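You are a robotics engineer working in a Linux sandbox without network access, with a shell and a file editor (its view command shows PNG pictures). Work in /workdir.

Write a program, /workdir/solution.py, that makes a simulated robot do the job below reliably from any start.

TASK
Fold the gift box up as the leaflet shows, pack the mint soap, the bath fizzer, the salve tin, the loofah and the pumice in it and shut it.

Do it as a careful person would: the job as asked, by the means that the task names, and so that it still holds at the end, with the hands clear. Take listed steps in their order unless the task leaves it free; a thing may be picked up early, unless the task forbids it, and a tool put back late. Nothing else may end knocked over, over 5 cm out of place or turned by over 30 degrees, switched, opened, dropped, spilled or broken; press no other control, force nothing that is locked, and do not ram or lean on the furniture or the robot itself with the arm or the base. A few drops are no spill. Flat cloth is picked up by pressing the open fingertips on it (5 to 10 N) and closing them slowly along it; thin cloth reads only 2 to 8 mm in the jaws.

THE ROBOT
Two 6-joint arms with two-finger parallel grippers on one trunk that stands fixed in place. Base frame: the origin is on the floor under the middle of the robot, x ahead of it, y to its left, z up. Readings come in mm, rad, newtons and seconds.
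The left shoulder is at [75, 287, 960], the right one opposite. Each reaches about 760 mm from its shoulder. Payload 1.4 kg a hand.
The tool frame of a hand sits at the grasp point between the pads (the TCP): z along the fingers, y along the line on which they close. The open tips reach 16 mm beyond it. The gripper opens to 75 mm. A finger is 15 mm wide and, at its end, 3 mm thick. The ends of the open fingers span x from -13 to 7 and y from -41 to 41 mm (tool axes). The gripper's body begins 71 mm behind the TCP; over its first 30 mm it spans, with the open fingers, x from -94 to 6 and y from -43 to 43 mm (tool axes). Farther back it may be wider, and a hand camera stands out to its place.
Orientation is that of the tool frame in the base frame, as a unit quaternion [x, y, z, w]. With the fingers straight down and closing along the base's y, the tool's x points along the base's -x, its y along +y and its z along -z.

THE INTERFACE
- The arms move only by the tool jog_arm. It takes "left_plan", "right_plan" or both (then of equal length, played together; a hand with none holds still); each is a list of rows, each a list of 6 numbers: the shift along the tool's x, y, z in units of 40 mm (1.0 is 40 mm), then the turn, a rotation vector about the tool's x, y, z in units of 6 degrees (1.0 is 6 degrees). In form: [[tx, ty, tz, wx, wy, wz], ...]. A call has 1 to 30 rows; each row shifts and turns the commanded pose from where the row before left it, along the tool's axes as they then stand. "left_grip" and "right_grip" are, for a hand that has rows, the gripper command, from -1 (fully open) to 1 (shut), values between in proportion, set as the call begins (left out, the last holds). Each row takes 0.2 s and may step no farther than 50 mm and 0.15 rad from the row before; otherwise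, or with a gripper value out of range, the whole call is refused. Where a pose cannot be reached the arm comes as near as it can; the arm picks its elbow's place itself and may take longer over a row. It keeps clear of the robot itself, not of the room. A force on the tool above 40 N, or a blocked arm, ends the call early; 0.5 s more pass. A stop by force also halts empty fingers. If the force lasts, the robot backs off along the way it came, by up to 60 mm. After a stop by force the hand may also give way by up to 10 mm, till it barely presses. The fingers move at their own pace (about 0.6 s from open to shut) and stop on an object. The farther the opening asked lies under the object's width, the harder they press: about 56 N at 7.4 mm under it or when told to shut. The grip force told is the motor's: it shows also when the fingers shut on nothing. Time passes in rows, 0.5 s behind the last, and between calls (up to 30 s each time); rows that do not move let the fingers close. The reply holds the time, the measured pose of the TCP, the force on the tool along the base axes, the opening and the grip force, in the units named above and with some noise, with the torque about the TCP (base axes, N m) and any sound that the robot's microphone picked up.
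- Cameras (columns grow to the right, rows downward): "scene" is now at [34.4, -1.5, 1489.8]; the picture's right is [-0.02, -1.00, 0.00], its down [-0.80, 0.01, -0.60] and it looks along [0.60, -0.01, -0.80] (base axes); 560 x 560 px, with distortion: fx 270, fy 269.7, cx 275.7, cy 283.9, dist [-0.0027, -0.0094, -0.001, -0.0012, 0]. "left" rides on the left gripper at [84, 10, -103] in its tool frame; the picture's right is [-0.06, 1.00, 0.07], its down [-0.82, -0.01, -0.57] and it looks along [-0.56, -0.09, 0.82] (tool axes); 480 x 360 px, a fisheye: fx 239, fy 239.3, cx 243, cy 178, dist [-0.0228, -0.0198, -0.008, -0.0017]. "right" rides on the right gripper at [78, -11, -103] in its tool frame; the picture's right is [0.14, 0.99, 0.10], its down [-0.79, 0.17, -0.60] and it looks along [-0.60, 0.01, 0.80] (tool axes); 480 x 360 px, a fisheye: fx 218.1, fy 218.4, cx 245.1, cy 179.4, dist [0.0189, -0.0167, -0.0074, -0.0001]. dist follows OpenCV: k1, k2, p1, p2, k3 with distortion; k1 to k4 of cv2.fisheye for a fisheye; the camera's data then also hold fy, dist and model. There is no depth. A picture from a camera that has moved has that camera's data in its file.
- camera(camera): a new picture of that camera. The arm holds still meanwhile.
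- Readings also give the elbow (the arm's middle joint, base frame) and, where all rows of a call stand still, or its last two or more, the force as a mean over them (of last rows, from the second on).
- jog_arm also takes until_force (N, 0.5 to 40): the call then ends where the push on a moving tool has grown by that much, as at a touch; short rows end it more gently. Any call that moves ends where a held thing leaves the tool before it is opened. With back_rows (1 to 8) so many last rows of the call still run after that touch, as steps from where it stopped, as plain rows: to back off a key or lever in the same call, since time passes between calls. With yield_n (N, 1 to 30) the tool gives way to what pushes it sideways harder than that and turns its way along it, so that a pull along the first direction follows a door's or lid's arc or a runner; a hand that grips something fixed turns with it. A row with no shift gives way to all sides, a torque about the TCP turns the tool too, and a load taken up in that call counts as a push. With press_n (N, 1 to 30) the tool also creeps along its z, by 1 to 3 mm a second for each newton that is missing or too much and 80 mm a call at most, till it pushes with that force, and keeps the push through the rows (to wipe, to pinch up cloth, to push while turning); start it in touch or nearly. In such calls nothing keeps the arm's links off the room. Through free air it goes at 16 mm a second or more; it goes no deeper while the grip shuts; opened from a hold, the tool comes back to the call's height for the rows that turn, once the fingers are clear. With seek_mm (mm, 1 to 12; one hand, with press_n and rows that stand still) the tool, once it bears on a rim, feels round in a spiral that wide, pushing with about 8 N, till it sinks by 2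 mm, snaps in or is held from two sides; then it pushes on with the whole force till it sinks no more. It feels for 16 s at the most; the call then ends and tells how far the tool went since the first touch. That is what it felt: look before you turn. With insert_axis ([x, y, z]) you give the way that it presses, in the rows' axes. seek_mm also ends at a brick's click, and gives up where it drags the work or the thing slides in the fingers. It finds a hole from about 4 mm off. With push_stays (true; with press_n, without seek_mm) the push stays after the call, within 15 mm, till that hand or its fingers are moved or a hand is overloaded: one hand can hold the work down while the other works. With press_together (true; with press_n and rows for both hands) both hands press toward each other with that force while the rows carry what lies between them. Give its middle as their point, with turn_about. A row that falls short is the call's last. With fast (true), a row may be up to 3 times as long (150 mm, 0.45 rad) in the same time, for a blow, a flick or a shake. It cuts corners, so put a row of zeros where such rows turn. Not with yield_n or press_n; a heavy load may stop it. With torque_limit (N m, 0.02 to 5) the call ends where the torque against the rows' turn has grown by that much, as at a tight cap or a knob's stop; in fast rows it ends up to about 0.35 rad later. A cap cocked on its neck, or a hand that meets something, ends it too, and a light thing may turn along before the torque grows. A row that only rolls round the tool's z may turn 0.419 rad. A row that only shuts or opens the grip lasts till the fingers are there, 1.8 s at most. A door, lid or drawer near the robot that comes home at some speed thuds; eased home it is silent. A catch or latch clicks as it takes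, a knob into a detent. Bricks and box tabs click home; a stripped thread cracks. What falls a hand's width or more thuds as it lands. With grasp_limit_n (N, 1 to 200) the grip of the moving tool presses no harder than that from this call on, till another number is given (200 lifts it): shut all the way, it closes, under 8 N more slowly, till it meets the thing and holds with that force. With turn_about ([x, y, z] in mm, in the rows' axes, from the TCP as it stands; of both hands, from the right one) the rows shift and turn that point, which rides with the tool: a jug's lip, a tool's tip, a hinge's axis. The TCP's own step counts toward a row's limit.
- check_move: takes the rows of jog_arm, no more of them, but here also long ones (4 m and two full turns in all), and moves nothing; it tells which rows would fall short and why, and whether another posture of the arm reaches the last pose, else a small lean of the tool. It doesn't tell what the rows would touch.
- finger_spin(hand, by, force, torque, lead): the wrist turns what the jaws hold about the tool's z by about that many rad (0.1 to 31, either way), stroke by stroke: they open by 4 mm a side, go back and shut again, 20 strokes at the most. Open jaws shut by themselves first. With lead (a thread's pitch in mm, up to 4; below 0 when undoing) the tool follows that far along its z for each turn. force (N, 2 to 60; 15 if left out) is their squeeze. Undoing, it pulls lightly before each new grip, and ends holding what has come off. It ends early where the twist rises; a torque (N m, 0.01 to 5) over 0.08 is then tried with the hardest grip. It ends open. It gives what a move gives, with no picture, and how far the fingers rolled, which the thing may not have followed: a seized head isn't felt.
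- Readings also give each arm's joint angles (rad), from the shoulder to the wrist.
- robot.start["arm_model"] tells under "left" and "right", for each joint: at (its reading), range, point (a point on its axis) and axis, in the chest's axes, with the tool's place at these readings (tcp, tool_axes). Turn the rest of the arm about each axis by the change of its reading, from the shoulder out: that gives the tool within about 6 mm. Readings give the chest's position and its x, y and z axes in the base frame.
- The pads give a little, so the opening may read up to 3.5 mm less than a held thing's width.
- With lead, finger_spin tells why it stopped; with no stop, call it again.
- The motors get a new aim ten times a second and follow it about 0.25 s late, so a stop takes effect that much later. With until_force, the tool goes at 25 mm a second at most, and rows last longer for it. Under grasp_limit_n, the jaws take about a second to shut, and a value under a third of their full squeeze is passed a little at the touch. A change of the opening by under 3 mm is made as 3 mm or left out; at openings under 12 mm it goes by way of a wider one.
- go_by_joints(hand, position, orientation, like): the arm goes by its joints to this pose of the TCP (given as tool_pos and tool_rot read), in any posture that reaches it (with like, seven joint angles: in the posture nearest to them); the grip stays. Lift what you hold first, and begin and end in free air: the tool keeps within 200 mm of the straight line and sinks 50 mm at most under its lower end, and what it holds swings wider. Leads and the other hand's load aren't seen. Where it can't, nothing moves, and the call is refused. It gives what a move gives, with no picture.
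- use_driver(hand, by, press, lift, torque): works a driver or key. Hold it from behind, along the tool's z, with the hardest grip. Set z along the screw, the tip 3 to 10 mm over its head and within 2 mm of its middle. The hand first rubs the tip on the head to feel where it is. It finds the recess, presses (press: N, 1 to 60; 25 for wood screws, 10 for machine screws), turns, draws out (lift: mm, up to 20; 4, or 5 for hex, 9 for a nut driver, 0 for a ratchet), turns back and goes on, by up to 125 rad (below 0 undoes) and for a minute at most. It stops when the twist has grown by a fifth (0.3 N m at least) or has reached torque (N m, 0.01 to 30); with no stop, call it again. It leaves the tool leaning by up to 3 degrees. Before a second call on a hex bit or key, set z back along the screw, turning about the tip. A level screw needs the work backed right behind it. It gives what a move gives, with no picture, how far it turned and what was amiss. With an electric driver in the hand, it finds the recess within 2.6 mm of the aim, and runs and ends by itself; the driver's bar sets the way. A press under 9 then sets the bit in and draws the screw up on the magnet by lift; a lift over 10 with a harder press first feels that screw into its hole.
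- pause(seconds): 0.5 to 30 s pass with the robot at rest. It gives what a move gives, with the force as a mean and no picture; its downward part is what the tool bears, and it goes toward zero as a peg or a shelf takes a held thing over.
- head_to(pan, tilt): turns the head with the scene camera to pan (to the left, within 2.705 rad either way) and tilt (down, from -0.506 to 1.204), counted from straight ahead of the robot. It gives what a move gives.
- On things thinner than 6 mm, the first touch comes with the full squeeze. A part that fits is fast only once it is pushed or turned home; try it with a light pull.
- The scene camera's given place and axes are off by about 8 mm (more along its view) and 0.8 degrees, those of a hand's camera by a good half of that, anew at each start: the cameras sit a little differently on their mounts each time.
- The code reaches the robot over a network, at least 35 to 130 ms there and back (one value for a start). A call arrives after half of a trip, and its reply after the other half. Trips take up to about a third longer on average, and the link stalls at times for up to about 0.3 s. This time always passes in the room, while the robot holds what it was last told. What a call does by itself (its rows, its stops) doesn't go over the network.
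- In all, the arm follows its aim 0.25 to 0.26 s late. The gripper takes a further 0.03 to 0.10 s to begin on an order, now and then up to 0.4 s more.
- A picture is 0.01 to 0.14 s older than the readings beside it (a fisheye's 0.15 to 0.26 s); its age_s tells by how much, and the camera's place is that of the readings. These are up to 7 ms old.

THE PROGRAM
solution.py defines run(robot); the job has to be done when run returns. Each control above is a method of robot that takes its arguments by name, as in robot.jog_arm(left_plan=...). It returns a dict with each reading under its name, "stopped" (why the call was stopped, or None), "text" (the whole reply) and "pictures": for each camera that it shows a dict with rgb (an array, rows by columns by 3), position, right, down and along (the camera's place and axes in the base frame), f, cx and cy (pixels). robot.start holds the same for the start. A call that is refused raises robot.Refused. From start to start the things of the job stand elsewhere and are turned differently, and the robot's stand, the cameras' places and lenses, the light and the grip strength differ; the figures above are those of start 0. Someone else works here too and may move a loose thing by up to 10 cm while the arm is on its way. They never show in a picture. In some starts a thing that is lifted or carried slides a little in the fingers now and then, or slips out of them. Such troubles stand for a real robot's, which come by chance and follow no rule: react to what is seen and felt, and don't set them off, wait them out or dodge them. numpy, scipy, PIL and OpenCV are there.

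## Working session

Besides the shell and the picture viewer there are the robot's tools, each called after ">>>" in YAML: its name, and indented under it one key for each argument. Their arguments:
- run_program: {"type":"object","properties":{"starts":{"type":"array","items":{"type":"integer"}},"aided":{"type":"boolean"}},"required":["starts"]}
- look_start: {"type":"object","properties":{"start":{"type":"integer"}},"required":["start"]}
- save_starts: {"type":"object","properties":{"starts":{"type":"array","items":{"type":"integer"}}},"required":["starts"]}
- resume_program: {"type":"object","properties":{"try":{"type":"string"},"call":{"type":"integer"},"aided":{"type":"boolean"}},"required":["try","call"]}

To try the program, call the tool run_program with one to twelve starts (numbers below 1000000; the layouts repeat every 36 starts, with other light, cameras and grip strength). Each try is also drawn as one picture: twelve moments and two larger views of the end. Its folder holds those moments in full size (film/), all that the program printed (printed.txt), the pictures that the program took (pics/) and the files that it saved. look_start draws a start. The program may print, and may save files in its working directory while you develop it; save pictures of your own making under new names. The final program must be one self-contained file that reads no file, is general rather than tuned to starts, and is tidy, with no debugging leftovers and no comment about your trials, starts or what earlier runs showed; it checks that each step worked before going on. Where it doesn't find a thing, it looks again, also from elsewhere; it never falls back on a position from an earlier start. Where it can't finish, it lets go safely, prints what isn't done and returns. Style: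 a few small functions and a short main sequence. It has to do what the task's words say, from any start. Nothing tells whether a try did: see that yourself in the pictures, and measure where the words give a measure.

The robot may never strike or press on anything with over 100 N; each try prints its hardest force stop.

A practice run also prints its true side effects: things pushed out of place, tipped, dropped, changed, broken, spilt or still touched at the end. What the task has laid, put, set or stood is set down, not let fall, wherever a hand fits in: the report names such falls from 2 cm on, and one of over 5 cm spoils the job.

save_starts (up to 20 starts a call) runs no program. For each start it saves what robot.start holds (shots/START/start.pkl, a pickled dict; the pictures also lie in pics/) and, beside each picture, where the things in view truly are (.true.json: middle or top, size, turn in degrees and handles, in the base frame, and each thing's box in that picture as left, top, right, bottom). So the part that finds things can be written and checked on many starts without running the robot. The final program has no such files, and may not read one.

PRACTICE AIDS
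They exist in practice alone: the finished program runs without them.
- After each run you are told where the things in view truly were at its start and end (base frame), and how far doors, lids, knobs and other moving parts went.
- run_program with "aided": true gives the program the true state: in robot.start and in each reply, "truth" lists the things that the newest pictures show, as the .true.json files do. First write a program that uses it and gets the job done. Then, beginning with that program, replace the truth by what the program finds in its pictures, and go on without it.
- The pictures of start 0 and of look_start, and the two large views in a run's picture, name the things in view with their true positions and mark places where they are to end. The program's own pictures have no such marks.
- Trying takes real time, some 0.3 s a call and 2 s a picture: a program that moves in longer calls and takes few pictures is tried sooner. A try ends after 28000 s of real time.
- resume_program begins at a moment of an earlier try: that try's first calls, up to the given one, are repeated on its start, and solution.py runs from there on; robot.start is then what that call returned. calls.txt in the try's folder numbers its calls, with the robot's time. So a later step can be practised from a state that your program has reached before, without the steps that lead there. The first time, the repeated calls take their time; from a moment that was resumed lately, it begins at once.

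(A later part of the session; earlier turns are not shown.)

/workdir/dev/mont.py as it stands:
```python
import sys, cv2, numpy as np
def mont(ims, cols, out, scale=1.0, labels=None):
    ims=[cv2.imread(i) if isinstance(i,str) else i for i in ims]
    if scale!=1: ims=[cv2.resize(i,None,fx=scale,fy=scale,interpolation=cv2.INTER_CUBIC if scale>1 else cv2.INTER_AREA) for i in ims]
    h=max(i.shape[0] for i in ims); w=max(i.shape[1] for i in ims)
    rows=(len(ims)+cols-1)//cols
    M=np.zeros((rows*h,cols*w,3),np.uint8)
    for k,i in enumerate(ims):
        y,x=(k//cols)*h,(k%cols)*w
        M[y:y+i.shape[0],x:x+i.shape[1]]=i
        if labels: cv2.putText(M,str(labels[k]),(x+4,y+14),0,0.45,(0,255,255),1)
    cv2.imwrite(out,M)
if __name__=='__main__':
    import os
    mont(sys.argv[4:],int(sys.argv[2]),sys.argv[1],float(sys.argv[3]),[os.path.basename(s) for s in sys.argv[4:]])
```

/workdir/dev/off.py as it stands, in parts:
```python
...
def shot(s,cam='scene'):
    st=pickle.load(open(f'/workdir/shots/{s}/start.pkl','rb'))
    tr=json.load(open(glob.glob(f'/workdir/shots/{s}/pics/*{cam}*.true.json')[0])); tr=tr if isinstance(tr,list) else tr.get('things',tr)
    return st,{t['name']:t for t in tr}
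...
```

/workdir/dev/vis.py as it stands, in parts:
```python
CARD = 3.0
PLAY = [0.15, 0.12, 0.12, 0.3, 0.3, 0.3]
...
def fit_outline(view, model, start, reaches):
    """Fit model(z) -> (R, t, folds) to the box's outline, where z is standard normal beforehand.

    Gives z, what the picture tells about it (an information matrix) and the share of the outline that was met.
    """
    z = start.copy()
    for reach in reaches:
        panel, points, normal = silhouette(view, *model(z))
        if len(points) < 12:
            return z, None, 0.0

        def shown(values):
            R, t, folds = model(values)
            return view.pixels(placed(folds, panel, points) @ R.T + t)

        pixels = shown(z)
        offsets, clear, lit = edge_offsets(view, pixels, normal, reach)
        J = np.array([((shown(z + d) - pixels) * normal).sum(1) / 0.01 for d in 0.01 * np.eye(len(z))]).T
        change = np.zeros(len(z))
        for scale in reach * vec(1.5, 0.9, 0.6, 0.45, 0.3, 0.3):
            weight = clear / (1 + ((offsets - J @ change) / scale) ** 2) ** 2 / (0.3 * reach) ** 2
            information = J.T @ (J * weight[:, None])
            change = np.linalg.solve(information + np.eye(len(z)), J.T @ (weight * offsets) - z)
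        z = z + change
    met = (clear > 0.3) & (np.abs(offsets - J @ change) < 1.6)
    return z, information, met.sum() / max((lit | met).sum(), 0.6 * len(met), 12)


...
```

```bash
cd /workdir; cat dev/job.py
```

```text
HINGES = {"left side": ((0, 96.5), (0, 1), 49.5), "right side": ((0, -96.5), (0, -1), 49.5),
          "left wing": ((205, 91.5), (0, 1), 40.8), "right wing": ((205, -91.5), (0, -1), 40.8),
          "flap": ((268.5, 0), (1, 0), 40.5)}
SETTING_TIME = 10
SPRING = 0.59


def astride(name, flip, inset, tilt, opening=OPEN, press=0, lift=0, share=0):
    """An aim across a hinge, tilted inward about the inner fingertip, which stands so far inside the hinge."""
    hinge, out = (vec(*part, 0) for part in HINGES[name][:2])
    down = vec(0, 0, -1)
    R = turn(np.cross(down, out), tilt) @ np.array([np.cross(flip * out, down), flip * out, down]).T
    along = vec(0, flip * share, 0)
    return Aim(hinge - inset * out + (0, 0, CARD + lift) + R @ along, R, press * down, TIP + along - (0, flip * (opening / 2 + 3), 0))


def lift_edge(rig, hand, flip, name, angle):
    """Start a crease: one finger holds the card down, the other catches the panel's edge, and the hand tilts."""
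    width = HINGES[name][2]
    at, share = partial(astride, name, flip, 73 - width * cos(angle)), 12 * (angle < 6)
    rig.approach(hand, at(-2.3, lift=70))
    rig.go(hand, at(-2.3, lift=6 + width * sin(angle)))
    rig.settle(hand)
    rig.go(hand, at(-2.3), at(-2.3, press=24, share=share), speed=60)
    rig.go(hand, at(-2.3, 70, 24, share=share), grip=50, grasp_limit_n=17)
    rig.go(hand, at(30, 56, 24))
    rig.go(hand, at(33, press=8), grip=OPEN, speed=80)
    rig.go(hand, at(0, press=3), at(0), at(0, lift=70))
    rig.review(hand, 8, {name: (15 + angle, 12)})


def scoop_up(rig, hand, flip, name, angle):
    """Get a finger under a raised panel, pinch the panel upright and bend it a little beyond."""
    at, inward = partial(astride, name, flip, 5), -vec(*HINGES[name][1], 0) * np.interp(angle, (35, 60), (0, 10))
    rig.approach(hand, at(-2.3, lift=70))
    rig.go(hand, at(-2.3, lift=12 + 50 * sin(angle)).shifted(*inward))
    rig.settle(hand)
    rig.go(hand, at(-8, 56, lift=7).shifted(*inward), grip=56)
    rig.go(hand, at(-15, 30, lift=8), at(-15, 3, lift=2), at(-15, 3, 3, 2), grip=SHUT, grasp_limit_n=40)
    rig.grip(hand, SHUT, 40)
    rig.go(hand, at(0, 3, 3, 2), at(30, 3, 3, 3))
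    rig.pause(2)
    rig.go(hand, at(-10, 3, 2, 2), at(-10, 3, lift=2))
    rig.grip(hand, 36)
    rig.go(hand, at(0, 3, lift=70))
    rig.review(hand, 12, {name: (66, 10)})


def bend_over(rig, hand, flip, name, angle, most):
    """Pinch a standing panel and hold it bent far over, since card springs back."""
    def at(fold, depth=18, press=0):
        R = astride(name, flip, 0, fold - 90).R
        return Aim((*HINGES[name][0], CARD / 2), R, (0, 0, -press), TIP + (0, 0, depth))

    start, rest = max(angle, 75), SPRING * most
    rig.approach(hand, at(90, 100), 44)
    rig.go(hand, at(start, 60))
    rig.settle(hand)
    rig.go(hand, at(start))
    rig.grip(hand, SHUT, 45)
    rig.check(hand, 1.0, 6.0)
    rig.go(hand, at(90, press=4), at(most - 25, press=4), at(most, press=4))
    rig.pause(SETTING_TIME)
    rig.go(hand, at(most - 25, press=3), at(rest, press=2), at(rest))
    rig.grip(hand, 30)
    rig.go(hand, at(rest, 60), at(90, 100))
    rig.review(hand, 12, {name: (rest, 5)})


def crease_ways(name, angle, goal):
    motion = lift_edge if angle < 22 else scoop_up if angle < 55 else partial(bend_over, most=goal / SPRING)
    return [partial(motion, hand=hand, flip=flip, name=name, angle=max(angle, 0)) for hand, flip in product(SIDE, (1, -1))]


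def crease(rig, name, goal, later=(), front=-20, short=4):
    """Work on a panel until it stands at an angle by itself, or little short of it."""
    for _ in range(9):
        angle = rig.belief.folds()[name]
        if angle >= goal - short:
            return
        perform(rig, crease_ways(name, angle, goal), crease_ways(name, 70, goal), *later, front=front)
    raise Unfinished(f"the {name} does not stay up")


def hold_down(rig, hand, spot):
    """Pin the box to the table with shut fingertips."""
    rig.park(OTHER[hand])
    rig.approach(hand, spot.shifted(0, 0, 90), SHUT)
    rig.go(hand, spot.shifted(0, 0, 17), spot, Aim(spot.place, spot.R, (0, 0, -18)))


def let_up(rig, hand, spot):
    rig.go(hand, spot, spot.shifted(*(vec(0, 0, 50) - 50 * spot.R[:, 2])))
    rig.park(hand)


def spot(u, v, *orientation):
    return Aim((u, v, CARD), hand_turn(*orientation))


def pushing(yaw, direction, slant=0):
    """A hand leant just so far along a push that the tapering fingers' front slants no more than given."""
    R = hand_turn(yaw)
    taper = np.degrees(np.arctan(max(-R[:, 0] @ direction, 0) + 0.3 * abs(R[:, 1] @ direction)))
    return turn(np.cross(direction, (0, 0, 1)), max(taper - slant, 0)) @ R


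def tuck_ear(rig, hand, held, name, angle, yaw):
    """Sweep an ear far round with shut fingers, then set its side upright again.

    At first only the fingers' tip touches the ear, low down; a higher push would tip the side in and jam the ear.
    """
    side, end, _ = name.split()
    s, e = SIDE[side], 1 if end == "back" else -1

    def at(sweep, lift=0):
        radius, height = np.interp(sweep, (45, 115), (45, 40)), np.interp(sweep, (30, 75, 110), (12, 32, 35))
        place = (e * (73.2 + radius * cos(sweep)), s * (100 - radius * sin(sweep)), height + lift)
        return Aim(place, pushing(s * yaw, -vec(e * sin(sweep), s * cos(sweep), 0), np.interp(sweep, (65, 95, 148), (-4, 18, 35))))

    def beside(v, w, push=0):
        return Aim((e * 50, s * v, w), at(0).R, (0, -s * push, 0))

    hold_down(rig, OTHER[hand], held)
    start = min(angle, 30) - 32
    rig.approach(hand, at(start, 80), SHUT)
    rig.go(hand, at(start))
    rig.go(hand, *[at(sweep) for sweep in np.linspace(start, 158 + 10 * e, 9)[1:]], speed=80)
    rig.pause(3)
    rig.go(hand, at(110), at(62), at(62, 55), speed=80)
    rig.go(hand, beside(135, 75), beside(135, 38))
    rig.go(hand, beside(98, 38, 1.5), beside(125, 38), beside(110, 110), speed=80)
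    rig.review(hand, 3, {name: (80, 12), side + " side": (89, 3)})
    rig.park(hand)
    let_up(rig, OTHER[hand], held)


def ear_ways(name, angle=-14):
    yaws = (0, 25, 50, 85, -25) if "back" in name else (75, 100, 130, 160, 55, 35)
    holds = [(hand, spot(0, -10 * s, s * yaw, 10, 35 * s)) for yaw in (10, -20, 50) for hand, s in SIDE.items()]
    holds += [("left", spot(-160, -60, *turned)) for turned in ((0, 35), (60, 38, 9), (30, 30, -27), (-75, 20, 36))]
    holds += [("left", spot(180, -70, 0, 20, 36))]
    return [partial(tuck_ear, hand=hand, held=held, name=name, angle=angle, yaw=yaw) for yaw in yaws for hand, held in holds]


def pitched(aim, u, degrees, lift):
    """An aim as it lies when the box is tipped about its floor's edge at u."""
    R, edge = turn("y", degrees), vec(u, 0, 0)
    return aim.within(R, edge - R @ edge + (0, 0, lift))


def tip_over(rig, hand, grip, name, degrees):
    """Start the front or back wall's crease by tipping the box over it, against the table."""
    u = np.sign(degrees) * 76.5
    take_wall(rig, hand, grip)
    rig.go(hand, *[pitched(grip, u, share * degrees, 7) for share in (0.2, 0.45, 0.7, 1)], speed=60)
    rig.pause(SETTING_TIME)
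    rig.go(hand, pitched(grip, u, degrees / 2, 4), grip)
    leave_wall(rig, hand, grip, {name: (20, 8)})


def tip_ways(name):
    leans, degrees = ((-16, -8, 0), -48) if name == "front" else ((26, 34, 16), 62)
    return [partial(tip_over, hand=hand, grip=wall_grip(side, 1, lean, -25, CARD + 1), name=name, degrees=degrees)
            for hand, side, lean in product(SIDE, SIDE, leans)]


def roll_front(rig, hand, held, flip, lean):
    """Raise the front wall, roll the inner wall over the ears and pinch it, while the other hand presses its tabs home."""
    def fork(finger, u, w, tilt, opening, push=0, press=0):
        across = finger * opening / 2 + 2 * (finger > 0)
        return Aim((u, 45 * flip, w), hand_turn(-90 * flip, lean, flip * tilt), (push, 0, -press), TIP + (0, flip * across, 0))

    outer, inner, middle = (partial(fork, finger) for finger in (-1, 1, 0))
    helper, top = OTHER[hand], Aim((-72, -65 * flip, 53), held.R)
    hold_down(rig, helper, held)
    rig.travel(hand, outer(-150, 110, 0, OPEN).shifted(0, 140 * flip, 0), grip=OPEN)
    rig.approach(hand, outer(-181, 110, 0, OPEN))
    rig.go(hand, outer(-181, 14, 2, OPEN))
    rig.go(hand, outer(-168, 22, 10, OPEN, 2), outer(-148, 42, 20, OPEN, 3), outer(-118, 56, 22, OPEN, 3), speed=80)
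    rig.go(hand, outer(-98, 65, 15, 50, 2), outer(-80, 68, 12, 50, 2.5), grip=50)
    rig.pause(3)
    rig.go(hand, outer(-135, 52, 15, 50), outer(-160, 75, 5, 50), outer(-160, 115, 0, 50))
    rig.go(hand, inner(-155, 115, 0, 0), inner(-155, 62, 0, 0), grip=SHUT)
    rig.go(hand, inner(-135, 68, 10, 0, 1), speed=80)
    rig.go(hand, inner(-105, 83, 18, 42, 2), inner(-75, 88, 25, 42, 3), inner(-55, 82, 30, 42, 6, 3),
           inner(-42, 68, 30, 42, 3, 6), inner(-40, 53, 20, 42, 0, 7), speed=80, grip=42)
    rig.go(hand, outer(-82, 30, 8, 42, 0, 8), outer(-81, 18, 3, 42, 0, 6), speed=80)
    rig.grip(hand, 27)
    rig.go(hand, outer(-80, 8, 0, 27, 1, 6))
    rig.go(hand, middle(-72, 8, 1, 0))
    rig.grip(hand, SHUT)
    rig.go(helper, held, held.shifted(0, -20 * flip, 70), top.shifted(0, 0, 18))
    rig.grip(hand, SHUT, 9)
    rig.settle(helper)
    rig.go(helper, top, Aim(top.place, top.R, (0, 0, -16)), speed=80)
    rig.go(helper, top, top.shifted(0, -40 * flip, 60))
    rig.grip(hand, 30)
    rig.park(helper)
    rig.go(hand, middle(-72, 110, 0, 0))
    rig.review(hand, 8, {name: (90, 1) for name in FOLDS if "front" in name or "side" in name or name in ("top", "inner")})


def roll_ways():
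    return [partial(roll_front, hand=hand, flip=flip, lean=lean, held=spot(25, -10 * flip, yaw * flip, ahead, 34 * flip))
            for lean in (10, 22, 33) for hand, flip in SIDE.items() for yaw, ahead in ((10, 10), (45, -10), (105, 20), (-30, -5))]


def shut_lid(rig, hand, flip, back):
    """One hand forks the front wall, as a stop and as a shoehorn for the flap; the other brings the lid over."""
    s, helper = SIDE[hand], OTHER[hand]

    def horn(tilt, opening, press=0, lift=0, out=0):
        return Aim((-68.5 - out, -10 * flip, 52.5 + lift), turn("y", -tilt) @ hand_turn(-90 * flip, 3), (0, 0, -press),
                   (0, flip * opening / 2, 7))

    def on_lid(back, lid, push=0, press=0):
        (R, t), lean = panel_frames({"back": back, "lid": lid})["lid"], hand_turn(-90 * s, 10, -22 * s)
        if back + lid < 65:
            return Aim(R @ vec(270, 0, 0) + t, lean, (-push, 0, 0), (0, -4 * s, -2))
        return Aim(R @ vec(250, 0, 0) + t, lean, R @ vec(0, 0, push) - (0, 0, press), (0, -2 * s, 16))

    rig.approach(helper, horn(45, 30, lift=70), 30)
    rig.go(helper, horn(45, 30, lift=25))
    rig.settle(helper)
    rig.go(helper, horn(45, 30), horn(45, 30, 4))
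    rig.go(helper, horn(45, 22, 5), grip=22)
    rig.travel(hand, on_lid(back, 0).shifted(35, 0, 70), grip=SHUT)
    rig.resync(hand)
    rig.go(hand, on_lid(back, 0).shifted(35, 0, 0))
    rig.go(hand, *[on_lid(angle, 0, 3) for angle in np.linspace(back + 5, 60, 3)], speed=80)
    rig.go(hand, on_lid(75, 0, 2), on_lid(90, 0, 1.5), on_lid(90, 12, 1.5), speed=80)
    rig.go(hand, *[on_lid(88, angle, 1, 0.5) for angle in (30, 42, 52)], speed=60)
    rig.go(hand, on_lid(87, 62, 1, 1), on_lid(87, 70, 1, 1), speed=60)
    rig.go(helper, horn(32, 22, 5), horn(20, 22, 5), speed=60)
    rig.go(hand, on_lid(87, 77, 2, 2), on_lid(87, 84, 2, 2), speed=50)
    rig.go(helper, horn(25, 22), horn(25, 22, lift=30, out=16), speed=60)
    rig.go(helper, horn(25, 22, lift=70, out=70))
    rig.go(hand, on_lid(90, 90, 0, 4), on_lid(90, 90, 0, 12), speed=50)
    rig.pause(SETTING_TIME)
    rig.go(hand, on_lid(90, 90), on_lid(90, 90).shifted(0, 0, 130))
    rig.review(helper, 15, {"back": (88, 2), "lid": (90, 15), "flap": (86, 3)})


def shut_ways(back=20):
    return [partial(shut_lid, hand=hand, flip=flip, back=back) for hand, flip in product(SIDE, (1, -1))]


def survey(rig):
    """Find the blank and the free room round it, and learn the arms' and cameras' errors from looks at it."""
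    rig.move({hand: [PARK[hand]] for hand in SIDE}, frame=BASE)
    rig.note(rig.robot.head_to(pan=0.2, tilt=1.1))
    rig.belief.reset("box", (390, 150, 740, 0), (10, 10, 8, 2))
    view = rig.picture("scene")
    if find_box(rig.belief, view, range(-150, 210, 3)) < 0.5:
        raise Unfinished("the box's blank was not found")
    for hand in SIDE:
        calibrate(rig, hand)
    rig.table = Table(rig.belief, view)


def calibrate(rig, hand):
    s, (_, middle) = SIDE[hand], rig.belief.box()
    toward = (middle - SHOULDER[hand]) * (1, 1, 0)
    near = middle - unit(toward) * max(np.linalg.norm(toward) - 480, 0)
    for x, y, z, *orientation in ((-10, 0, 130, -20, 0, 0), (0, 40, 70, -80, 10, 0), (0, 70, 70, 0, 5, -30)):
        place = vec(max(near[0], 330), *near[1:]) + (x, s * y, z)
        rig.travel(hand, Aim(place, hand_turn(*vec(*orientation) * (s, 1, s))), BASE, speed=220)
        rig.look(hand)
    rig.park(hand)
```

```bash
cd /workdir; cat dev/pack.py dev/dry.py
```

```text
TREAT_COUNT = 5
GRASP = vec(0, 0, 6)
PLACES = np.array(list(product(np.arange(-33, 48, 4), np.arange(-60, 61, 4), [CARD])))


def finger_points(aim, opening):
    """Points on the outer edges of the fingers."""
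    z = np.arange(16.0, -60, -6)
    y = opening / 2 + np.interp(-z, (-16, 8, 28, 48), (3, 5.5, 14, 23))
    points = np.concatenate([np.c_[x + 0 * z, s * y, z] for x in (6, z - 21) for s in (1, -1)])
    return (points - aim.point) @ aim.R.T + aim.place


def clearance(points, treats):
    """How far sets of points keep from the treats and from the box's walls."""
    u, v, w = np.moveaxis(points, -1, 0)
    rooms = [np.maximum(abs(np.maximum(abs(u - 1) - 74, abs(v) - 98)) - 4, w - 54)]
    rooms += [np.maximum(treat.room(points), w - treat.place[2] - 26) for treat in treats]
    return np.min(rooms, (0, -1))


def treat_grip(place, yaw, ahead, aside):
    return Aim(place + (0, 0, 13 + abs(aside) / 2), hand_turn(yaw, ahead, aside), point=GRASP)


def reach_left(rig, hand, aim, shifts):
    """What the arm has to spare at an aim and above it, for each of some shifts."""
    box_R, box_p = rig.belief.box()
    p, R = aim.pose(box_R, box_p)
    p, R = p + shifts @ box_R.T, np.broadcast_to(R, (len(shifts), 3, 3))
    return np.minimum(slack(hand, p, R), slack(hand, p + (0, 0, 65), R)) - 5


def best_pick(rig, hand, lean, treat, others):
    """The score and the aim of the best grip with a lean; an oblong treat is best taken across."""
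    def rated(skew):
        aim = treat_grip(treat.place, treat.heading + skew, *lean)
        room = clearance(finger_points(aim, span(treat, aim) + 20), others)
        return min(reach_left(rig, hand, aim, np.zeros((1, 3)))[0], 6) + min(room, 4) - (span(treat, aim) - treat.width) / 2, aim

    return max(map(rated, range(0, 360, 15)), key=lambda pick: pick[0])


def span(treat, aim):
    """The treat's size between the fingers."""
    return treat.width + (treat.length - treat.width) * abs(aim.R[:, 1] @ turn("z", treat.heading)[:, 0])


def best_put(rig, hand, lean, treat, lengthwise, packed):
    """The score and the aim of the best free place in the box, corners first, and the treat as it will lie there."""
    def rated(yaw):
        aim, heading = treat_grip(vec(0, 0, 0), yaw, *lean), yaw + 90 * lengthwise
        end = turn("z", heading)[:, 0] * (treat.length - treat.width) / 2
        fits = (abs(PLACES - (7, 0, 0)) + abs(end) + treat.width / 2 <= (58, 78, 99)).all(1)
        fingers = finger_points(aim, (treat.length if lengthwise else treat.width) + 8)
        rooms = [clearance(PLACES[:, None] + fingers, packed), reach_left(rig, hand, aim, PLACES)]
        rooms += [other.room(PLACES + way * end) - treat.width / 2 + 3 for other in packed for way in (1, -1)]
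        score = np.min(rooms, 0).clip(max=5) + 0.08 * abs(PLACES - (7, 0, 0)).sum(1) - 99 * ~fits
        place = PLACES[score.argmax()]
        return score.max(), aim.shifted(*place), Treat(place, heading, treat.length, treat.width)

    return max(map(rated, range(0, 360, 15)), key=lambda put: put[0])


def plan_transfer(rig, treat, others, packed):
    """The hand, the aims for picking and putting and the treat's new place; the hand keeps its lean, so the treat stays level."""
    best = (-np.inf,)
    for ahead, aside, hand in product((0, 10, -10, 20, -20, 30, -30, 38), (0, 8, -8), ("right", "left")):
        score, pick = best_pick(rig, hand, (ahead, aside), treat, others + packed)
        score -= 0.13 * abs(ahead) + 0.25 * abs(aside) + (hand == "left")
        if score + 13 > best[0]:
            lengthwise = span(treat, pick) > treat.width + 0.9 * (treat.length - treat.width)
            more, put, laid = best_put(rig, hand, (ahead, aside), treat, lengthwise, packed)
            if score + more > best[0]:
                best = (score + more, hand, pick, put, laid)
    return best[1:]


def seen_treats(rig, view, middle, reach):
    """The treats that a picture shows round a place, in the box's frame, each on the level it lies on."""
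    (R, p), eye = rig.belief.box(), rig.belief.camera(view)[1]
    treats = spot_treats(rig.belief, view, R @ vec(*middle[:2], BOARD_HEIGHT) + p, reach, 2 if reach > 200 else 1.5)
    for treat in treats:
        on_board = (abs((treat.place - (*rig.table.board[:2], 0)) @ turn("z", rig.table.board[2]))[:2] < BOARD.max(0)).all()
        ray = treat.place + (0, 0, TREAT_HEIGHT) - eye
        treat.place = R.T @ (treat.place - (0 if on_board else BOARD_HEIGHT - 2) * ray / ray[2] - p)
        treat.heading -= rig.belief.get("box")[3]
    return [treat for treat in treats if treat.score > 0.5]


def loose_treats(rig, packed, mistaken):
    """The treats that are not packed yet, seen from the head or else with a hand's camera."""
    def unknown(treats):
        return [treat for treat in treats if all(other.room(treat.place) > 0 for other in packed + mistaken)]

    view = overview(rig)
    rig.table.find_board(rig.belief, view)
    R, p = rig.belief.box()
    board = R.T @ (vec(*rig.table.board[:2], p[2]) - p)
    treats = [treat for treat in unknown(seen_treats(rig, view, 0.6 * board, 380)) if treat.score > 0.62]
    for share in (0, 0.4, 0.8, 1.1):
        if not treats:
            rig.travel("right", Aim(p + R @ (share * board) + (40, 0, 150), DOWN), BASE, grip=OPEN)
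            treats = unknown(seen_treats(rig, rig.picture("right"), share * board, 150))
    return treats[:TREAT_COUNT - len(packed)]


def transfer(rig, treat, hand, pick, put):
    """Take a treat with a gentle grip, carry it over the wall and set it down."""
    size = span(treat, pick)
    rig.park(OTHER[hand])
    rig.travel(hand, pick.shifted(0, 0, 65), grip=size + 20)
    rig.go(hand, pick.shifted(0, 0, 28))
    rig.settle(hand)
    rig.go(hand, pick)
    rig.grip(hand, SHUT, 10)
    rig.check(hand, 12, size + 6)
    rig.go(hand, pick.shifted(0, 0, 67 - treat.place[2]))
    rig.travel(hand, put.shifted(0, 0, 64))
    rig.go(hand, put.shifted(0, 0, 28))
    rig.settle(hand)
    rig.go(hand, put, speed=80)
    rig.check(hand, 12, size + 6)
    rig.grip(hand, max(treat.width, rig.opening(hand)) + 8)
    rig.go(hand, put.shifted(0, 0, 90))


def pack(rig):
    """Put the treats in the box, the biggest first."""
    packed, mistaken = [], []
    for _ in range(4 * TREAT_COUNT):
        try:
            treats = loose_treats(rig, packed, mistaken)
            if not treats:
                mistaken.clear()
                continue
            treat = max(treats, key=lambda treat: treat.length)
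            others = [other for other in treats if other is not treat]
            hand, pick, _, _ = plan_transfer(rig, treat, others, packed)
            rig.park(OTHER[hand])
            rig.travel(hand, pick.shifted(0, 0, 80), grip=OPEN, speed=220, grasp_limit_n=200)
            rig.resync(hand)
            near = seen_treats(rig, rig.picture(hand), treat.place, 22)
            if not near:
                mistaken.append(treat)
                continue
            *way, laid = plan_transfer(rig, near[0], others, packed)
            transfer(rig, near[0], *way)
            packed.append(laid)
        except Stopped:
            rig.let_go()
        if len(packed) == TREAT_COUNT:
            return
    raise Unfinished(f"only {len(packed)} of the {TREAT_COUNT} treats are in the box")


def look_into(rig, yaw):
    rig.approach("right", Aim((15, 0, 100), hand_turn(yaw, 12)))


def pack_ways():
    return [partial(look_into, yaw=yaw) for yaw in (-30, 0, 30, 60)]
exec(open('/workdir/dev/off.py').read())
import time
LEAF={5:(75,82,207,58),6:(55,55,166,38),7:(8,50,133,45),8:(130,40,234,48),12:(70,56,191,56),20:(72,54,180,48),22:(105,62,208,73),23:(110,72,232,70),24:(50,42,156,35),25:(70,42,195,40),26:(150,50,253,55),27:(85,52,203,60),31:(75,68,185,62),32:(75,80,187,55)}
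def layout(s):
    st,T=shot(s); v=View('scene',st['pictures']['scene']); b=T['gift box']; rig=Rig(Fake()); B=rig.belief
    B.reset('box',(*b['centre'],(b['yaw']+240)%360-150),1); t=rig.table=Table(B,v)
    top=(t.inside>0).astype(np.uint8); top[MAP[...,0]>560]=0
    pts=np.argwhere(top>0); near=np.array([(pts[pts[:,1]==c,0].min(),c) for c in range(130,235) if (pts[:,1]==c).any()]); k=np.polyfit(near[:,1],near[:,0],1)
    I,J=np.indices(top.shape); top=((I>np.polyval(k,J))&(MAP[...,0]>195)).astype(np.uint8)
    top=cv2.fillConvexPoly(top,cv2.convexHull(cv2.findNonZero(top|t.mask(box_outlines(B,v),station_now(rig)[0]))),1)
    tb=T.get('treats board'); t.board=vec(*tb['centre'][:2],tb['yaw']+90*(tb['size'][0]<tb['size'][1])) if tb else t.board; th=t.mask([BOARD],t.board)
    th=cv2.dilate(th,disc(1)); c0,r0,c1,r1=LEAF.get(s,(60,30,250,30)); a,bb=vec(888-3.5*r0,700-3.5*c0),vec(888-3.5*r1,700-3.5*c1)
    th|=t.mask([np.array([a,bb,bb+(300,0),a+(300,0)])],(0,0,0))
    t.inside,t.clear=(CELL*cv2.distanceTransform(a,cv2.DIST_L2,5) for a in (top,1-th)); return rig
OUT=[]
def carry(rig,hand,side,grip,station):
    rig.belief.mean[rig.belief.at['box']]=np.insert(station,2,rig.belief.get('box')[2]); OUT.append('[%d %d %d]'%tuple(station))
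def can(rig,tag,ways,*later,front=-20,**folds):
    for _ in range(4):
        if max(leeway(rig,w,station_now(rig))[0] for w in ways)>=ENOUGH and room_at(rig,station_now(rig),front)[0]>0: break
        try: bring_box(rig,[ways,*later],front)
        except Unfinished: tag='**'+tag.upper()+'**'; break
    else: tag='??'+tag
    OUT.append(tag)
    for k,v in folds.items(): rig.belief.reset(k.replace('_',' '),v,0)
def dry(s):
    rig=layout(s); OUT[:]=[str(s),'[%d %d %d]'%tuple(station_now(rig)[0])]; t=time.time()
    OUT.append('/'.join('%.0f'%min(max(leeway(rig,w,station_now(rig))[0] for w in crease_ways(n+' side',a,90)) for a in (0,30)) for n in SIDE))
    rig.belief.reset(('left' if OUT[-1][0]!='-' or s==34 else 'right')+' side',65,0)
    can(rig,'ls',crease_ways('left side',70,90),crease_ways('right side',70,90),left_side=88)
    can(rig,'rs',crease_ways('right side',70,90),right_side=88)
    E=['left back ear','right back ear','left front ear','right front ear']
    for k,n in enumerate(E): can(rig,''.join(w[0] for w in n.split()[:2]),ear_ways(n),*[ear_ways(x) for x in E[k+1:]],tip_ways('front'),roll_ways(),**{n:82})
    can(rig,'t',tip_ways('front'),roll_ways(),front=-115); can(rig,'ro',roll_ways(),front=-72); [rig.belief.reset(k,90,0) for k in ('front','top','inner')]
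    can(rig,'lw',crease_ways('left wing',70,90),crease_ways('right wing',70,90),front=20,left_wing=90); can(rig,'rw',crease_ways('right wing',70,90),front=20,right_wing=90)
    can(rig,'f',crease_ways('flap',30,72),crease_ways('flap',70,72),tip_ways('back'),front=20,flap=72); can(rig,'b',tip_ways('back'),shut_ways(),front=20,back=15)
    can(rig,'sh',shut_ways(),pack_ways(),front=-76)
    return ' '.join(OUT)+' %.0fs'%(time.time()-t)
if __name__=='__main__':
    from multiprocessing import Pool
    with Pool(2) as p: R=p.map(dry,[int(a) for a in sys.argv[1:]] or range(36),1)
    open('/tmp/dry.txt','w').write('\n'.join(R))
    for r in R:
        w=r.split(); bad=[x for x in w if x[:2] in('**','??')]; first=max(map(float,w[4].split('/')))
        if bad or first<8 or len(R)<8: print(r if len(R)<8 else ' '.join(w[:5]+bad))
    print('carries',[r.count('[')-1 for r in R],'time',max(int(r.split()[-1][:-1]) for r in R))
```

```bash
cd /workdir; sed -n 100,122p dev/kin.py; cat dev/off.py dev/replay.py dev/L dev/P dev/F; ls runs | tail -8
```

```text
    apart = np.linalg.norm(one[..., None, :] - other[..., None, :, :], axis=-1)
    return (apart - ARM_RADII[:, None] - ARM_RADII).min((-1, -2))


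def pose_for(hand, q):
    """The tool's pose at six joint angles, or at each of many sets."""
    side, q = SIDE[hand], q.T
    fore, pitch, swing = q[1] + q[2] - FOREARM_BEND, q[1] + q[2] + q[3] - np.pi / 2, -side * q[0]
    out = 20 + UPPER_ARM * np.sin(q[1]) + FOREARM * np.sin(fore) + 74 * np.cos(pitch)
    up = UPPER_ARM * np.cos(q[1]) + FOREARM * np.cos(fore) - 74 * np.sin(pitch)
    R = Rot.from_euler("ZYZ", vec(swing, pitch, side * (q[4] - np.pi / 2)).T)
    R = (R * Rot.from_euler("XY", vec(-side * q[5], 0 * pitch + np.pi / 2).T)).as_matrix()
    return SHOULDER[hand] + vec(out * np.cos(swing), out * np.sin(swing), up).T + R @ WRIST, R


def flexed(hand, q, force, point=vec(0, 0, 0), torque=vec(0, 0, 0)):
    """The joint angles to ask of the soft arm so that, held at q, a point of its tool pushes with a force."""
    (p, R), work = pose_for(hand, q), []
    for step in np.eye(6) * 1e-5:
        p1, R1 = pose_for(hand, q + step)
        swing = Rot.from_matrix(R1 @ np.swapaxes(R, -1, -2)).as_rotvec()
        work.append(((p1 - p + (R1 - R) @ point) * force + swing * torque).sum(-1))
    return q + np.transpose(work) / 1e-5 / STIFFNESS
import sys,pickle,json,glob,copy,os; sys.path.insert(0,'/workdir/dev')
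for _f in ('kin','vis','find','rig','plan','job','pack'):
    if os.path.exists(f'/workdir/dev/{_f}.py'): exec(compile(open(f'/workdir/dev/{_f}.py').read(),f'/workdir/dev/{_f}.py','exec'))
np.set_printoptions(precision=1,suppress=True,linewidth=200)
from mont import mont
O=hand_turn
class Fake:
    def __init__(s):
        s.start=pickle.load(open('/workdir/shots/27/start.pkl','rb'))
def rundir(run): return glob.glob('/workdir/runs/%03d_start%s'%(int(str(run).split('_')[0]),(str(run)+'_*').split('_')[1]))[0]
def load(run,name):
    rig=Rig(Fake()); m=pickle.load(open(rundir(run)+'/marks.pkl','rb'))[name]
    m.pop('n');m.pop('T'); rig.belief.__dict__.update(m.pop('belief')); rig.aim={h:Aim(**a) for h,a in m.pop('aim').items()}
    t=m.pop('table'); rig.table=Table.__new__(Table); rig.table.__dict__.update({k:v.astype(float) for k,v in (t or {}).items()})
    rig.__dict__.update(m); return rig
def logs(run): return pickle.load(open(rundir(run)+'/log.pkl','rb'))
def view_of(e): return View(e['name'],e['pic'],e['tool'])
ITEMS=('pumice','mint soap','loofah','salve tin','bath fizzer')
def shot(s,cam='scene'):
    st=pickle.load(open(f'/workdir/shots/{s}/start.pkl','rb'))
    tr=json.load(open(glob.glob(f'/workdir/shots/{s}/pics/*{cam}*.true.json')[0])); tr=tr if isinstance(tr,list) else tr.get('things',tr)
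    return st,{t['name']:t for t in tr}
def draw_treats(B,v,mid,reach,found,cell=1.5):
    steps=np.arange(-reach-20,reach+20,cell); grid=np.stack(np.meshgrid(steps,steps,indexing='ij'),-1)+mid[:2]
    im=from_above(B,v,grid,mid[2]+11)[...,::-1].astype(np.uint8).copy()
    for t in found:
        c=((t.place[:2]-grid[0,0])/cell)[::-1].astype(int)
        cv2.ellipse(im,(int(c[0]),int(c[1])),(int(t.length/2/cell),int(t.width/2/cell)),90-t.heading,0,360,(0,0,255) if t.score>.5 else (255,0,0),1)
        cv2.putText(im,f'{t.score*100:.0f}',(int(c[0])-8,int(c[1])+4),0,0.4,(0,0,0),1)
    return im
import os
exec(open('/workdir/dev/ev.py').read().split("if __name__")[0])
exec(os.environ.get('X',''))
def replay(r,upto=None):
    L=logs(r); B=belief_of(L[0]); out=[]; prev=None
    for i,e in enumerate(L):
        v=view_of(e); b0=belief_of(e)
        if 'pack' in e['where'][-2:] or e['where'][-1]=='loose_treats': continue
        if i and 'calibrate' not in e['where']:
            if 'carry' in e['where'] and 'leave_wall' in e['where']: B.mean[B.at['box'][[0,1,3]]]=b0.get('box')[[0,1,3]]
            sh=2 if 'approach' in e['where'] else 8 if 'overview' in e['where'] else 3 if 'tuck_ear' in e['where'] else 10
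            B.loosen('box',vec(1,1,0,.3)*sh)
            for k in FOLDS:
                sd=np.sqrt(b0.cov[b0.at[k][0],b0.at[k][0]])
                if sd>0: B.reset(k,b0.get(k),sd)
                elif abs(b0.get(k)-B.get(k))>8 or ('ear' in k and abs(b0.get(k)-B.get(k))>3): B.reset(k,b0.get(k),1.5)
        if e['name'] in SIDE:
            B.reset(e['name']+' play',0,PLAY)
            if e['w'][e['name']]>70: B.see_fingers(v,e['w'][e['name']])
        s=B.see_box(v); tf=tfolds(e['T']); b=e['truth'].get('gift box')
        d=np.r_[B.get('box')[:3]-b['centre'],(B.get('box')[3]-b['yaw']+90)%360-180] if b else np.full(4,np.nan)
        out.append((r,i,e['name'],kind(e),s,d,{k:(B.folds()[k],tf.get(k,0)) for k in FOLDS if b0.cov[b0.at[k][0],b0.at[k][0]]>10 and 'ear' not in k}))
        if i==upto: return out[-1],B,v
        if b and np.hypot(*d[:2])>25: B.mean[B.at['box'][[0,1,3]]]-=d[[0,1,3]]; B.loosen('box',(6,6,0,2))
    med=np.nanmedian([o[5] for o in out[7:]],0); return [(*o[:5],o[5]-med,o[6]) for o in out],med,B.mean
if __name__=='__main__':
    from multiprocessing import Pool
    if ':' in sys.argv[1]:
        def f(a):
            r,i=a.split(':'); o,B,v=replay(r,int(i)); print(a,o[3],round(o[4],2),o[5],{ABBR(k):np.round(x) for k,x in o[6].items()}); im=overlay(B,v,0)
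            return cv2.resize(im[130:370,110:430],(480,360)) if im.shape[0]==560 else im
        with Pool(2) as p: ims=p.map(f,sys.argv[1:],1)
        mont(ims,3 if len(ims)!=4 else 2,'/tmp/a.png',1,sys.argv[1:]); sys.exit()
    with Pool(2) as p: P=p.map(replay,sys.argv[1:],1)
    R=sum([p[0] for p in P],[]); pickle.dump(P,open('/tmp/ev.pkl','wb')); print(*[p[1] for p in P])
    fe=np.array([a-b for r in R if r[3]!='shut_lid' for a,b in r[6].values()]); pe=np.array([np.hypot(*r[5][:2]) for r in R if r[1]>6])
    print('ALL share %.3f pos %.2f %.2f fold bias %.1f sd %.1f'%(np.mean([r[4] for r in R]),np.nanmean(pe),np.nanpercentile(pe,95),fe.mean(),fe.std()))
    if os.environ.get('X'): sys.exit()
    grp=lambda r:'pre '+r[2] if r[3][:4]=='pre ' else 'ear' if 'ear' in r[3] else r[3]
    for k in sorted({grp(r) for r in R}):
        X=[r for r in R if grp(r)==k]; s=np.array([r[4] for r in X]); pe=np.array([np.hypot(*r[5][:2]) for r in X]); fe=[(abs(a-b),r[0],r[1],ABBR(n),a,b) for r in X for n,(a,b) in r[6].items()]
        w=X[int(np.nanargmax(pe))] if np.isfinite(pe).any() else X[0]; lo=X[s.argmin()]
        print(f'{k:10s} n{len(X)} sh {np.median(s):.2f} min {s.min():.2f} {lo[0]}:{lo[1]} pos {np.nanmedian(pe):.1f} {np.nanpercentile(pe,90):.1f} {np.nanmax(pe):.0f} {w[0]}:{w[1]}',('fold %.1f max %.0f %s:%d %s %.0f/%.0f'%(np.median([f[0] for f in fe]),*max(fe)) if fe else ''))
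#!/bin/bash
for d in $(ls -d /workdir/runs/* | tail -${1:-1}); do echo; echo "##### $(basename $d)"; sed 's/  */ /g; s/\[ /[/g; s/ \]/]/g; s/( /(/g; s/ )/)/g; s/left/L/g; s/right/R/g' $d/log.txt | cut -c1-${2:-210}; done
#!/usr/bin/env python3
import cv2,glob,sys,os
sys.path.insert(0,'/workdir/dev')
from mont import mont
run=sorted(glob.glob('/workdir/runs/*'))[-1] if sys.argv[1]=='-' else glob.glob(f'/workdir/runs/*{sys.argv[1]}*')[-1]
f=sorted(glob.glob(run+'/pics/*.png')); ix=[int(a) for a in sys.argv[2:]]
if not ix: print([(i,os.path.basename(x)[:-4]) for i,x in enumerate(f)]); sys.exit()
im=[cv2.imread(f[i]) for i in ix]
mont([cv2.resize(i[170:350,160:400],(480,360),interpolation=cv2.INTER_CUBIC) if i.shape[0]==560 else i for i in im],min(3,len(ix)) if len(ix)!=4 else 2,'/tmp/a.png',1,[os.path.basename(f[i]) for i in ix])
#!/usr/bin/env python3
import cv2,glob,sys,os
sys.path.insert(0,'/workdir/dev')
from mont import mont
run=sorted(glob.glob('/workdir/runs/*'))[-1] if sys.argv[1]=='-' else glob.glob(f'/workdir/runs/*{sys.argv[1]}*')[-1]
f=sorted(glob.glob(run+'/film/*')); ix=[int(a) for a in sys.argv[2:]]
print([os.path.basename(x)[:-4] for x in f])
im=[cv2.imread(f[i]) for i in ix]; h,w=im[0].shape[:2]
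mont([i[int(h*.17):int(h*.62),int(w*.28):int(w*.68)] for i in im],min(3,len(ix)),'/tmp/a.png',1.8,[os.path.basename(f[i]) for i in ix])
086_start14
086_start32
087_start14
088_start14
088_start22
088_start7
089_start14
090_start14
```

```bash
cd /workdir; ls shots | tr '\n' ' '; python3 - <<'E'
exec(open('dev/off.py').read())
print({tuple(shot(s)[1]['gift box']['size']) for s in os.listdir('shots')})
E
time OMP_NUM_THREADS=1 python3 dev/dry.py
```

```text
0 1 10 11 12 13 14 15 16 17 18 19 2 20 21 22 23 24 25 26 27 28 29 3 30 31 32 33 34 35 4 5 6 7 8 9 {(193.0, 153.0, 3.0)}
5 [275 277 86] -46/20 **RO**
23 [277 270 33] -3/7
34 [465 56 33] -2/-41
carries [6, 6, 5, 5, 6, 12, 7, 7, 7, 5, 6, 5, 6, 8, 6, 6, 5, 4, 8, 6, 7, 8, 8, 8, 8, 6, 6, 6, 7, 6, 6, 5, 8, 5, 5, 5] time 30
real	6m56.660s
user	13m20.117s
sys	0m9.669s
```

```bash
cd /workdir; sed -i 's|\*\* 2 / (0.3 \* reach) \*\* 2$|** 2 / ((0.3 * reach) ** 2 + EDGE_NOISE ** 2)|; s|^CARD = 3.0$|CARD = 3.0\nEDGE_NOISE = 0.0|' dev/vis.py; grep -n EDGE_NOISE dev/vis.py; for n in 0 2 4 7; do echo N $n; X="EDGE_NOISE=$n" OMP_NUM_THREADS=1 python3 dev/replay.py 85_17 88_14 86_0 86_32 88_7 88_22; done
```

```text
2:EDGE_NOISE = 0.0
182:            weight = clear / (1 + ((offsets - J @ change) / scale) ** 2) ** 2 / ((0.3 * reach) ** 2 + EDGE_NOISE ** 2)
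N 0
[ 2.3 -0.1 -1.3 -0.9] [-1.1  8.1 -3.1 -0. ] [-7.3 -1.6 -3.8  0.2] [ 1.   1.6 -1.   0. ] [-7.8  0.8 -2.  -0.5] nan
ALL share 0.876 pos 2.06 5.49 fold bias 1.2 sd 2.1
N 2
[ 3.1 -2.7 -2.6 -0.8] [-0.2  5.7 -2.8  0.1] [-6.9 -0.9 -3.   0.3] [ 2.   1.8 -0.8  0.1] [-6.4  0.  -2.6 -0.5] nan
ALL share 0.869 pos 1.85 4.62 fold bias 1.3 sd 2.5
N 4
[ 3.6 -3.8 -3.  -0.9] [ 0.3  4.8 -2.3  0.1] [-7.1 -0.5 -2.3  0.3] [ 1.9  2.2 -0.9  0.1] [-5.9 -0.1 -3.  -0.6] nan
ALL share 0.848 pos 2.23 4.39 fold bias 1.7 sd 3.9
N 7
[ 4.5 -3.5 -3.3 -1. ] [ 0.8  4.8 -1.6  0.2] [ 0.8 -4.  -1.8  0.6] [ 2.5  3.1 -0.9 -0.1] [-6.1 -0.1 -2.7 -0.5] nan
ALL share 0.773 pos 3.00 8.32 fold bias 1.6 sd 4.4
numpy/lib/_nanfunctions_impl.py:1214: RuntimeWarning: Mean of empty slice
  return np.nanmean(a, axis, out=out, keepdims=keepdims)
numpy/lib/_nanfunctions_impl.py:1214: RuntimeWarning: Mean of empty slice
  return np.nanmean(a, axis, out=out, keepdims=keepdims)
numpy/lib/_nanfunctions_impl.py:1214: RuntimeWarning: Mean of empty slice
  return np.nanmean(a, axis, out=out, keepdims=keepdims)
numpy/lib/_nanfunctions_impl.py:1214: RuntimeWarning: Mean of empty slice
  return np.nanmean(a, axis, out=out, keepdims=keepdims)
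```

```bash
cd /workdir; sed -i 's|^EDGE_NOISE = 0.0$|EDGE_NOISE = 1.5|' dev/vis.py; OMP_NUM_THREADS=1 python3 dev/replay.py 85_17 88_14 86_0 86_32 88_7 2>/dev/null; grep -il "moved\|someone" runs/08*/*.txt | head
```

```text
[ 3.  -2.1 -2.2 -0.8] [-0.4  6.1 -3.   0. ] [-6.8 -1.1 -3.3  0.3] [ 1.9  1.8 -0.8  0.1] [-6.6  0.1 -2.4 -0.5]
ALL share 0.872 pos 1.86 5.13 fold bias 1.3 sd 2.3
bend_over  n16 sh 0.89 min 0.75 88_14:16 pos 2.0 2.9 4 85_17:24 fold 1.1 max 4 85_17:55 lw 87/91
calibrate  n30 sh 0.86 min 0.60 88_7:5 pos 1.1 5.3 9 85_17:1 
ear        n20 sh 0.83 min 0.66 86_0:40 pos 1.5 3.3 5 85_17:35 fold 2.2 max 4 85_17:31 ls 82/86
leave_wall n26 sh 0.88 min 0.47 88_14:47 pos 1.7 6.3 11 86_0:14 fold 1.5 max 10 86_0:14 ls 73/64
lift_edge  n35 sh 0.95 min 0.56 85_17:69 pos 1.3 2.3 3 86_0:20 fold 2.0 max 6 86_0:20 rs 33/28
overview   n13 sh 0.87 min 0.53 88_14:94 pos 5.4 5.8 6 88_14:84 
pre left   n114 sh 0.92 min 0.54 85_17:78 pos 1.3 2.5 4 86_0:15 
pre right  n23 sh 0.84 min 0.58 86_32:48 pos 1.9 2.9 4 85_17:34 
roll_front n3 sh 0.75 min 0.52 86_32:49 pos 1.3 6.4 8 86_32:49 
scoop_up   n16 sh 0.94 min 0.85 88_14:55 pos 1.8 2.0 2 86_0:12 fold 1.4 max 3 88_14:22 rs 67/64
shut_lid   n2 sh 0.67 min 0.52 88_14:93 pos 2.6 3.6 4 85_17:92 fold 6.5 max 13 88_14:93 lid 89/76
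survey     n5 sh 0.97 min 0.94 88_14:0 pos 12.2 17.0 19 86_0:0 
```

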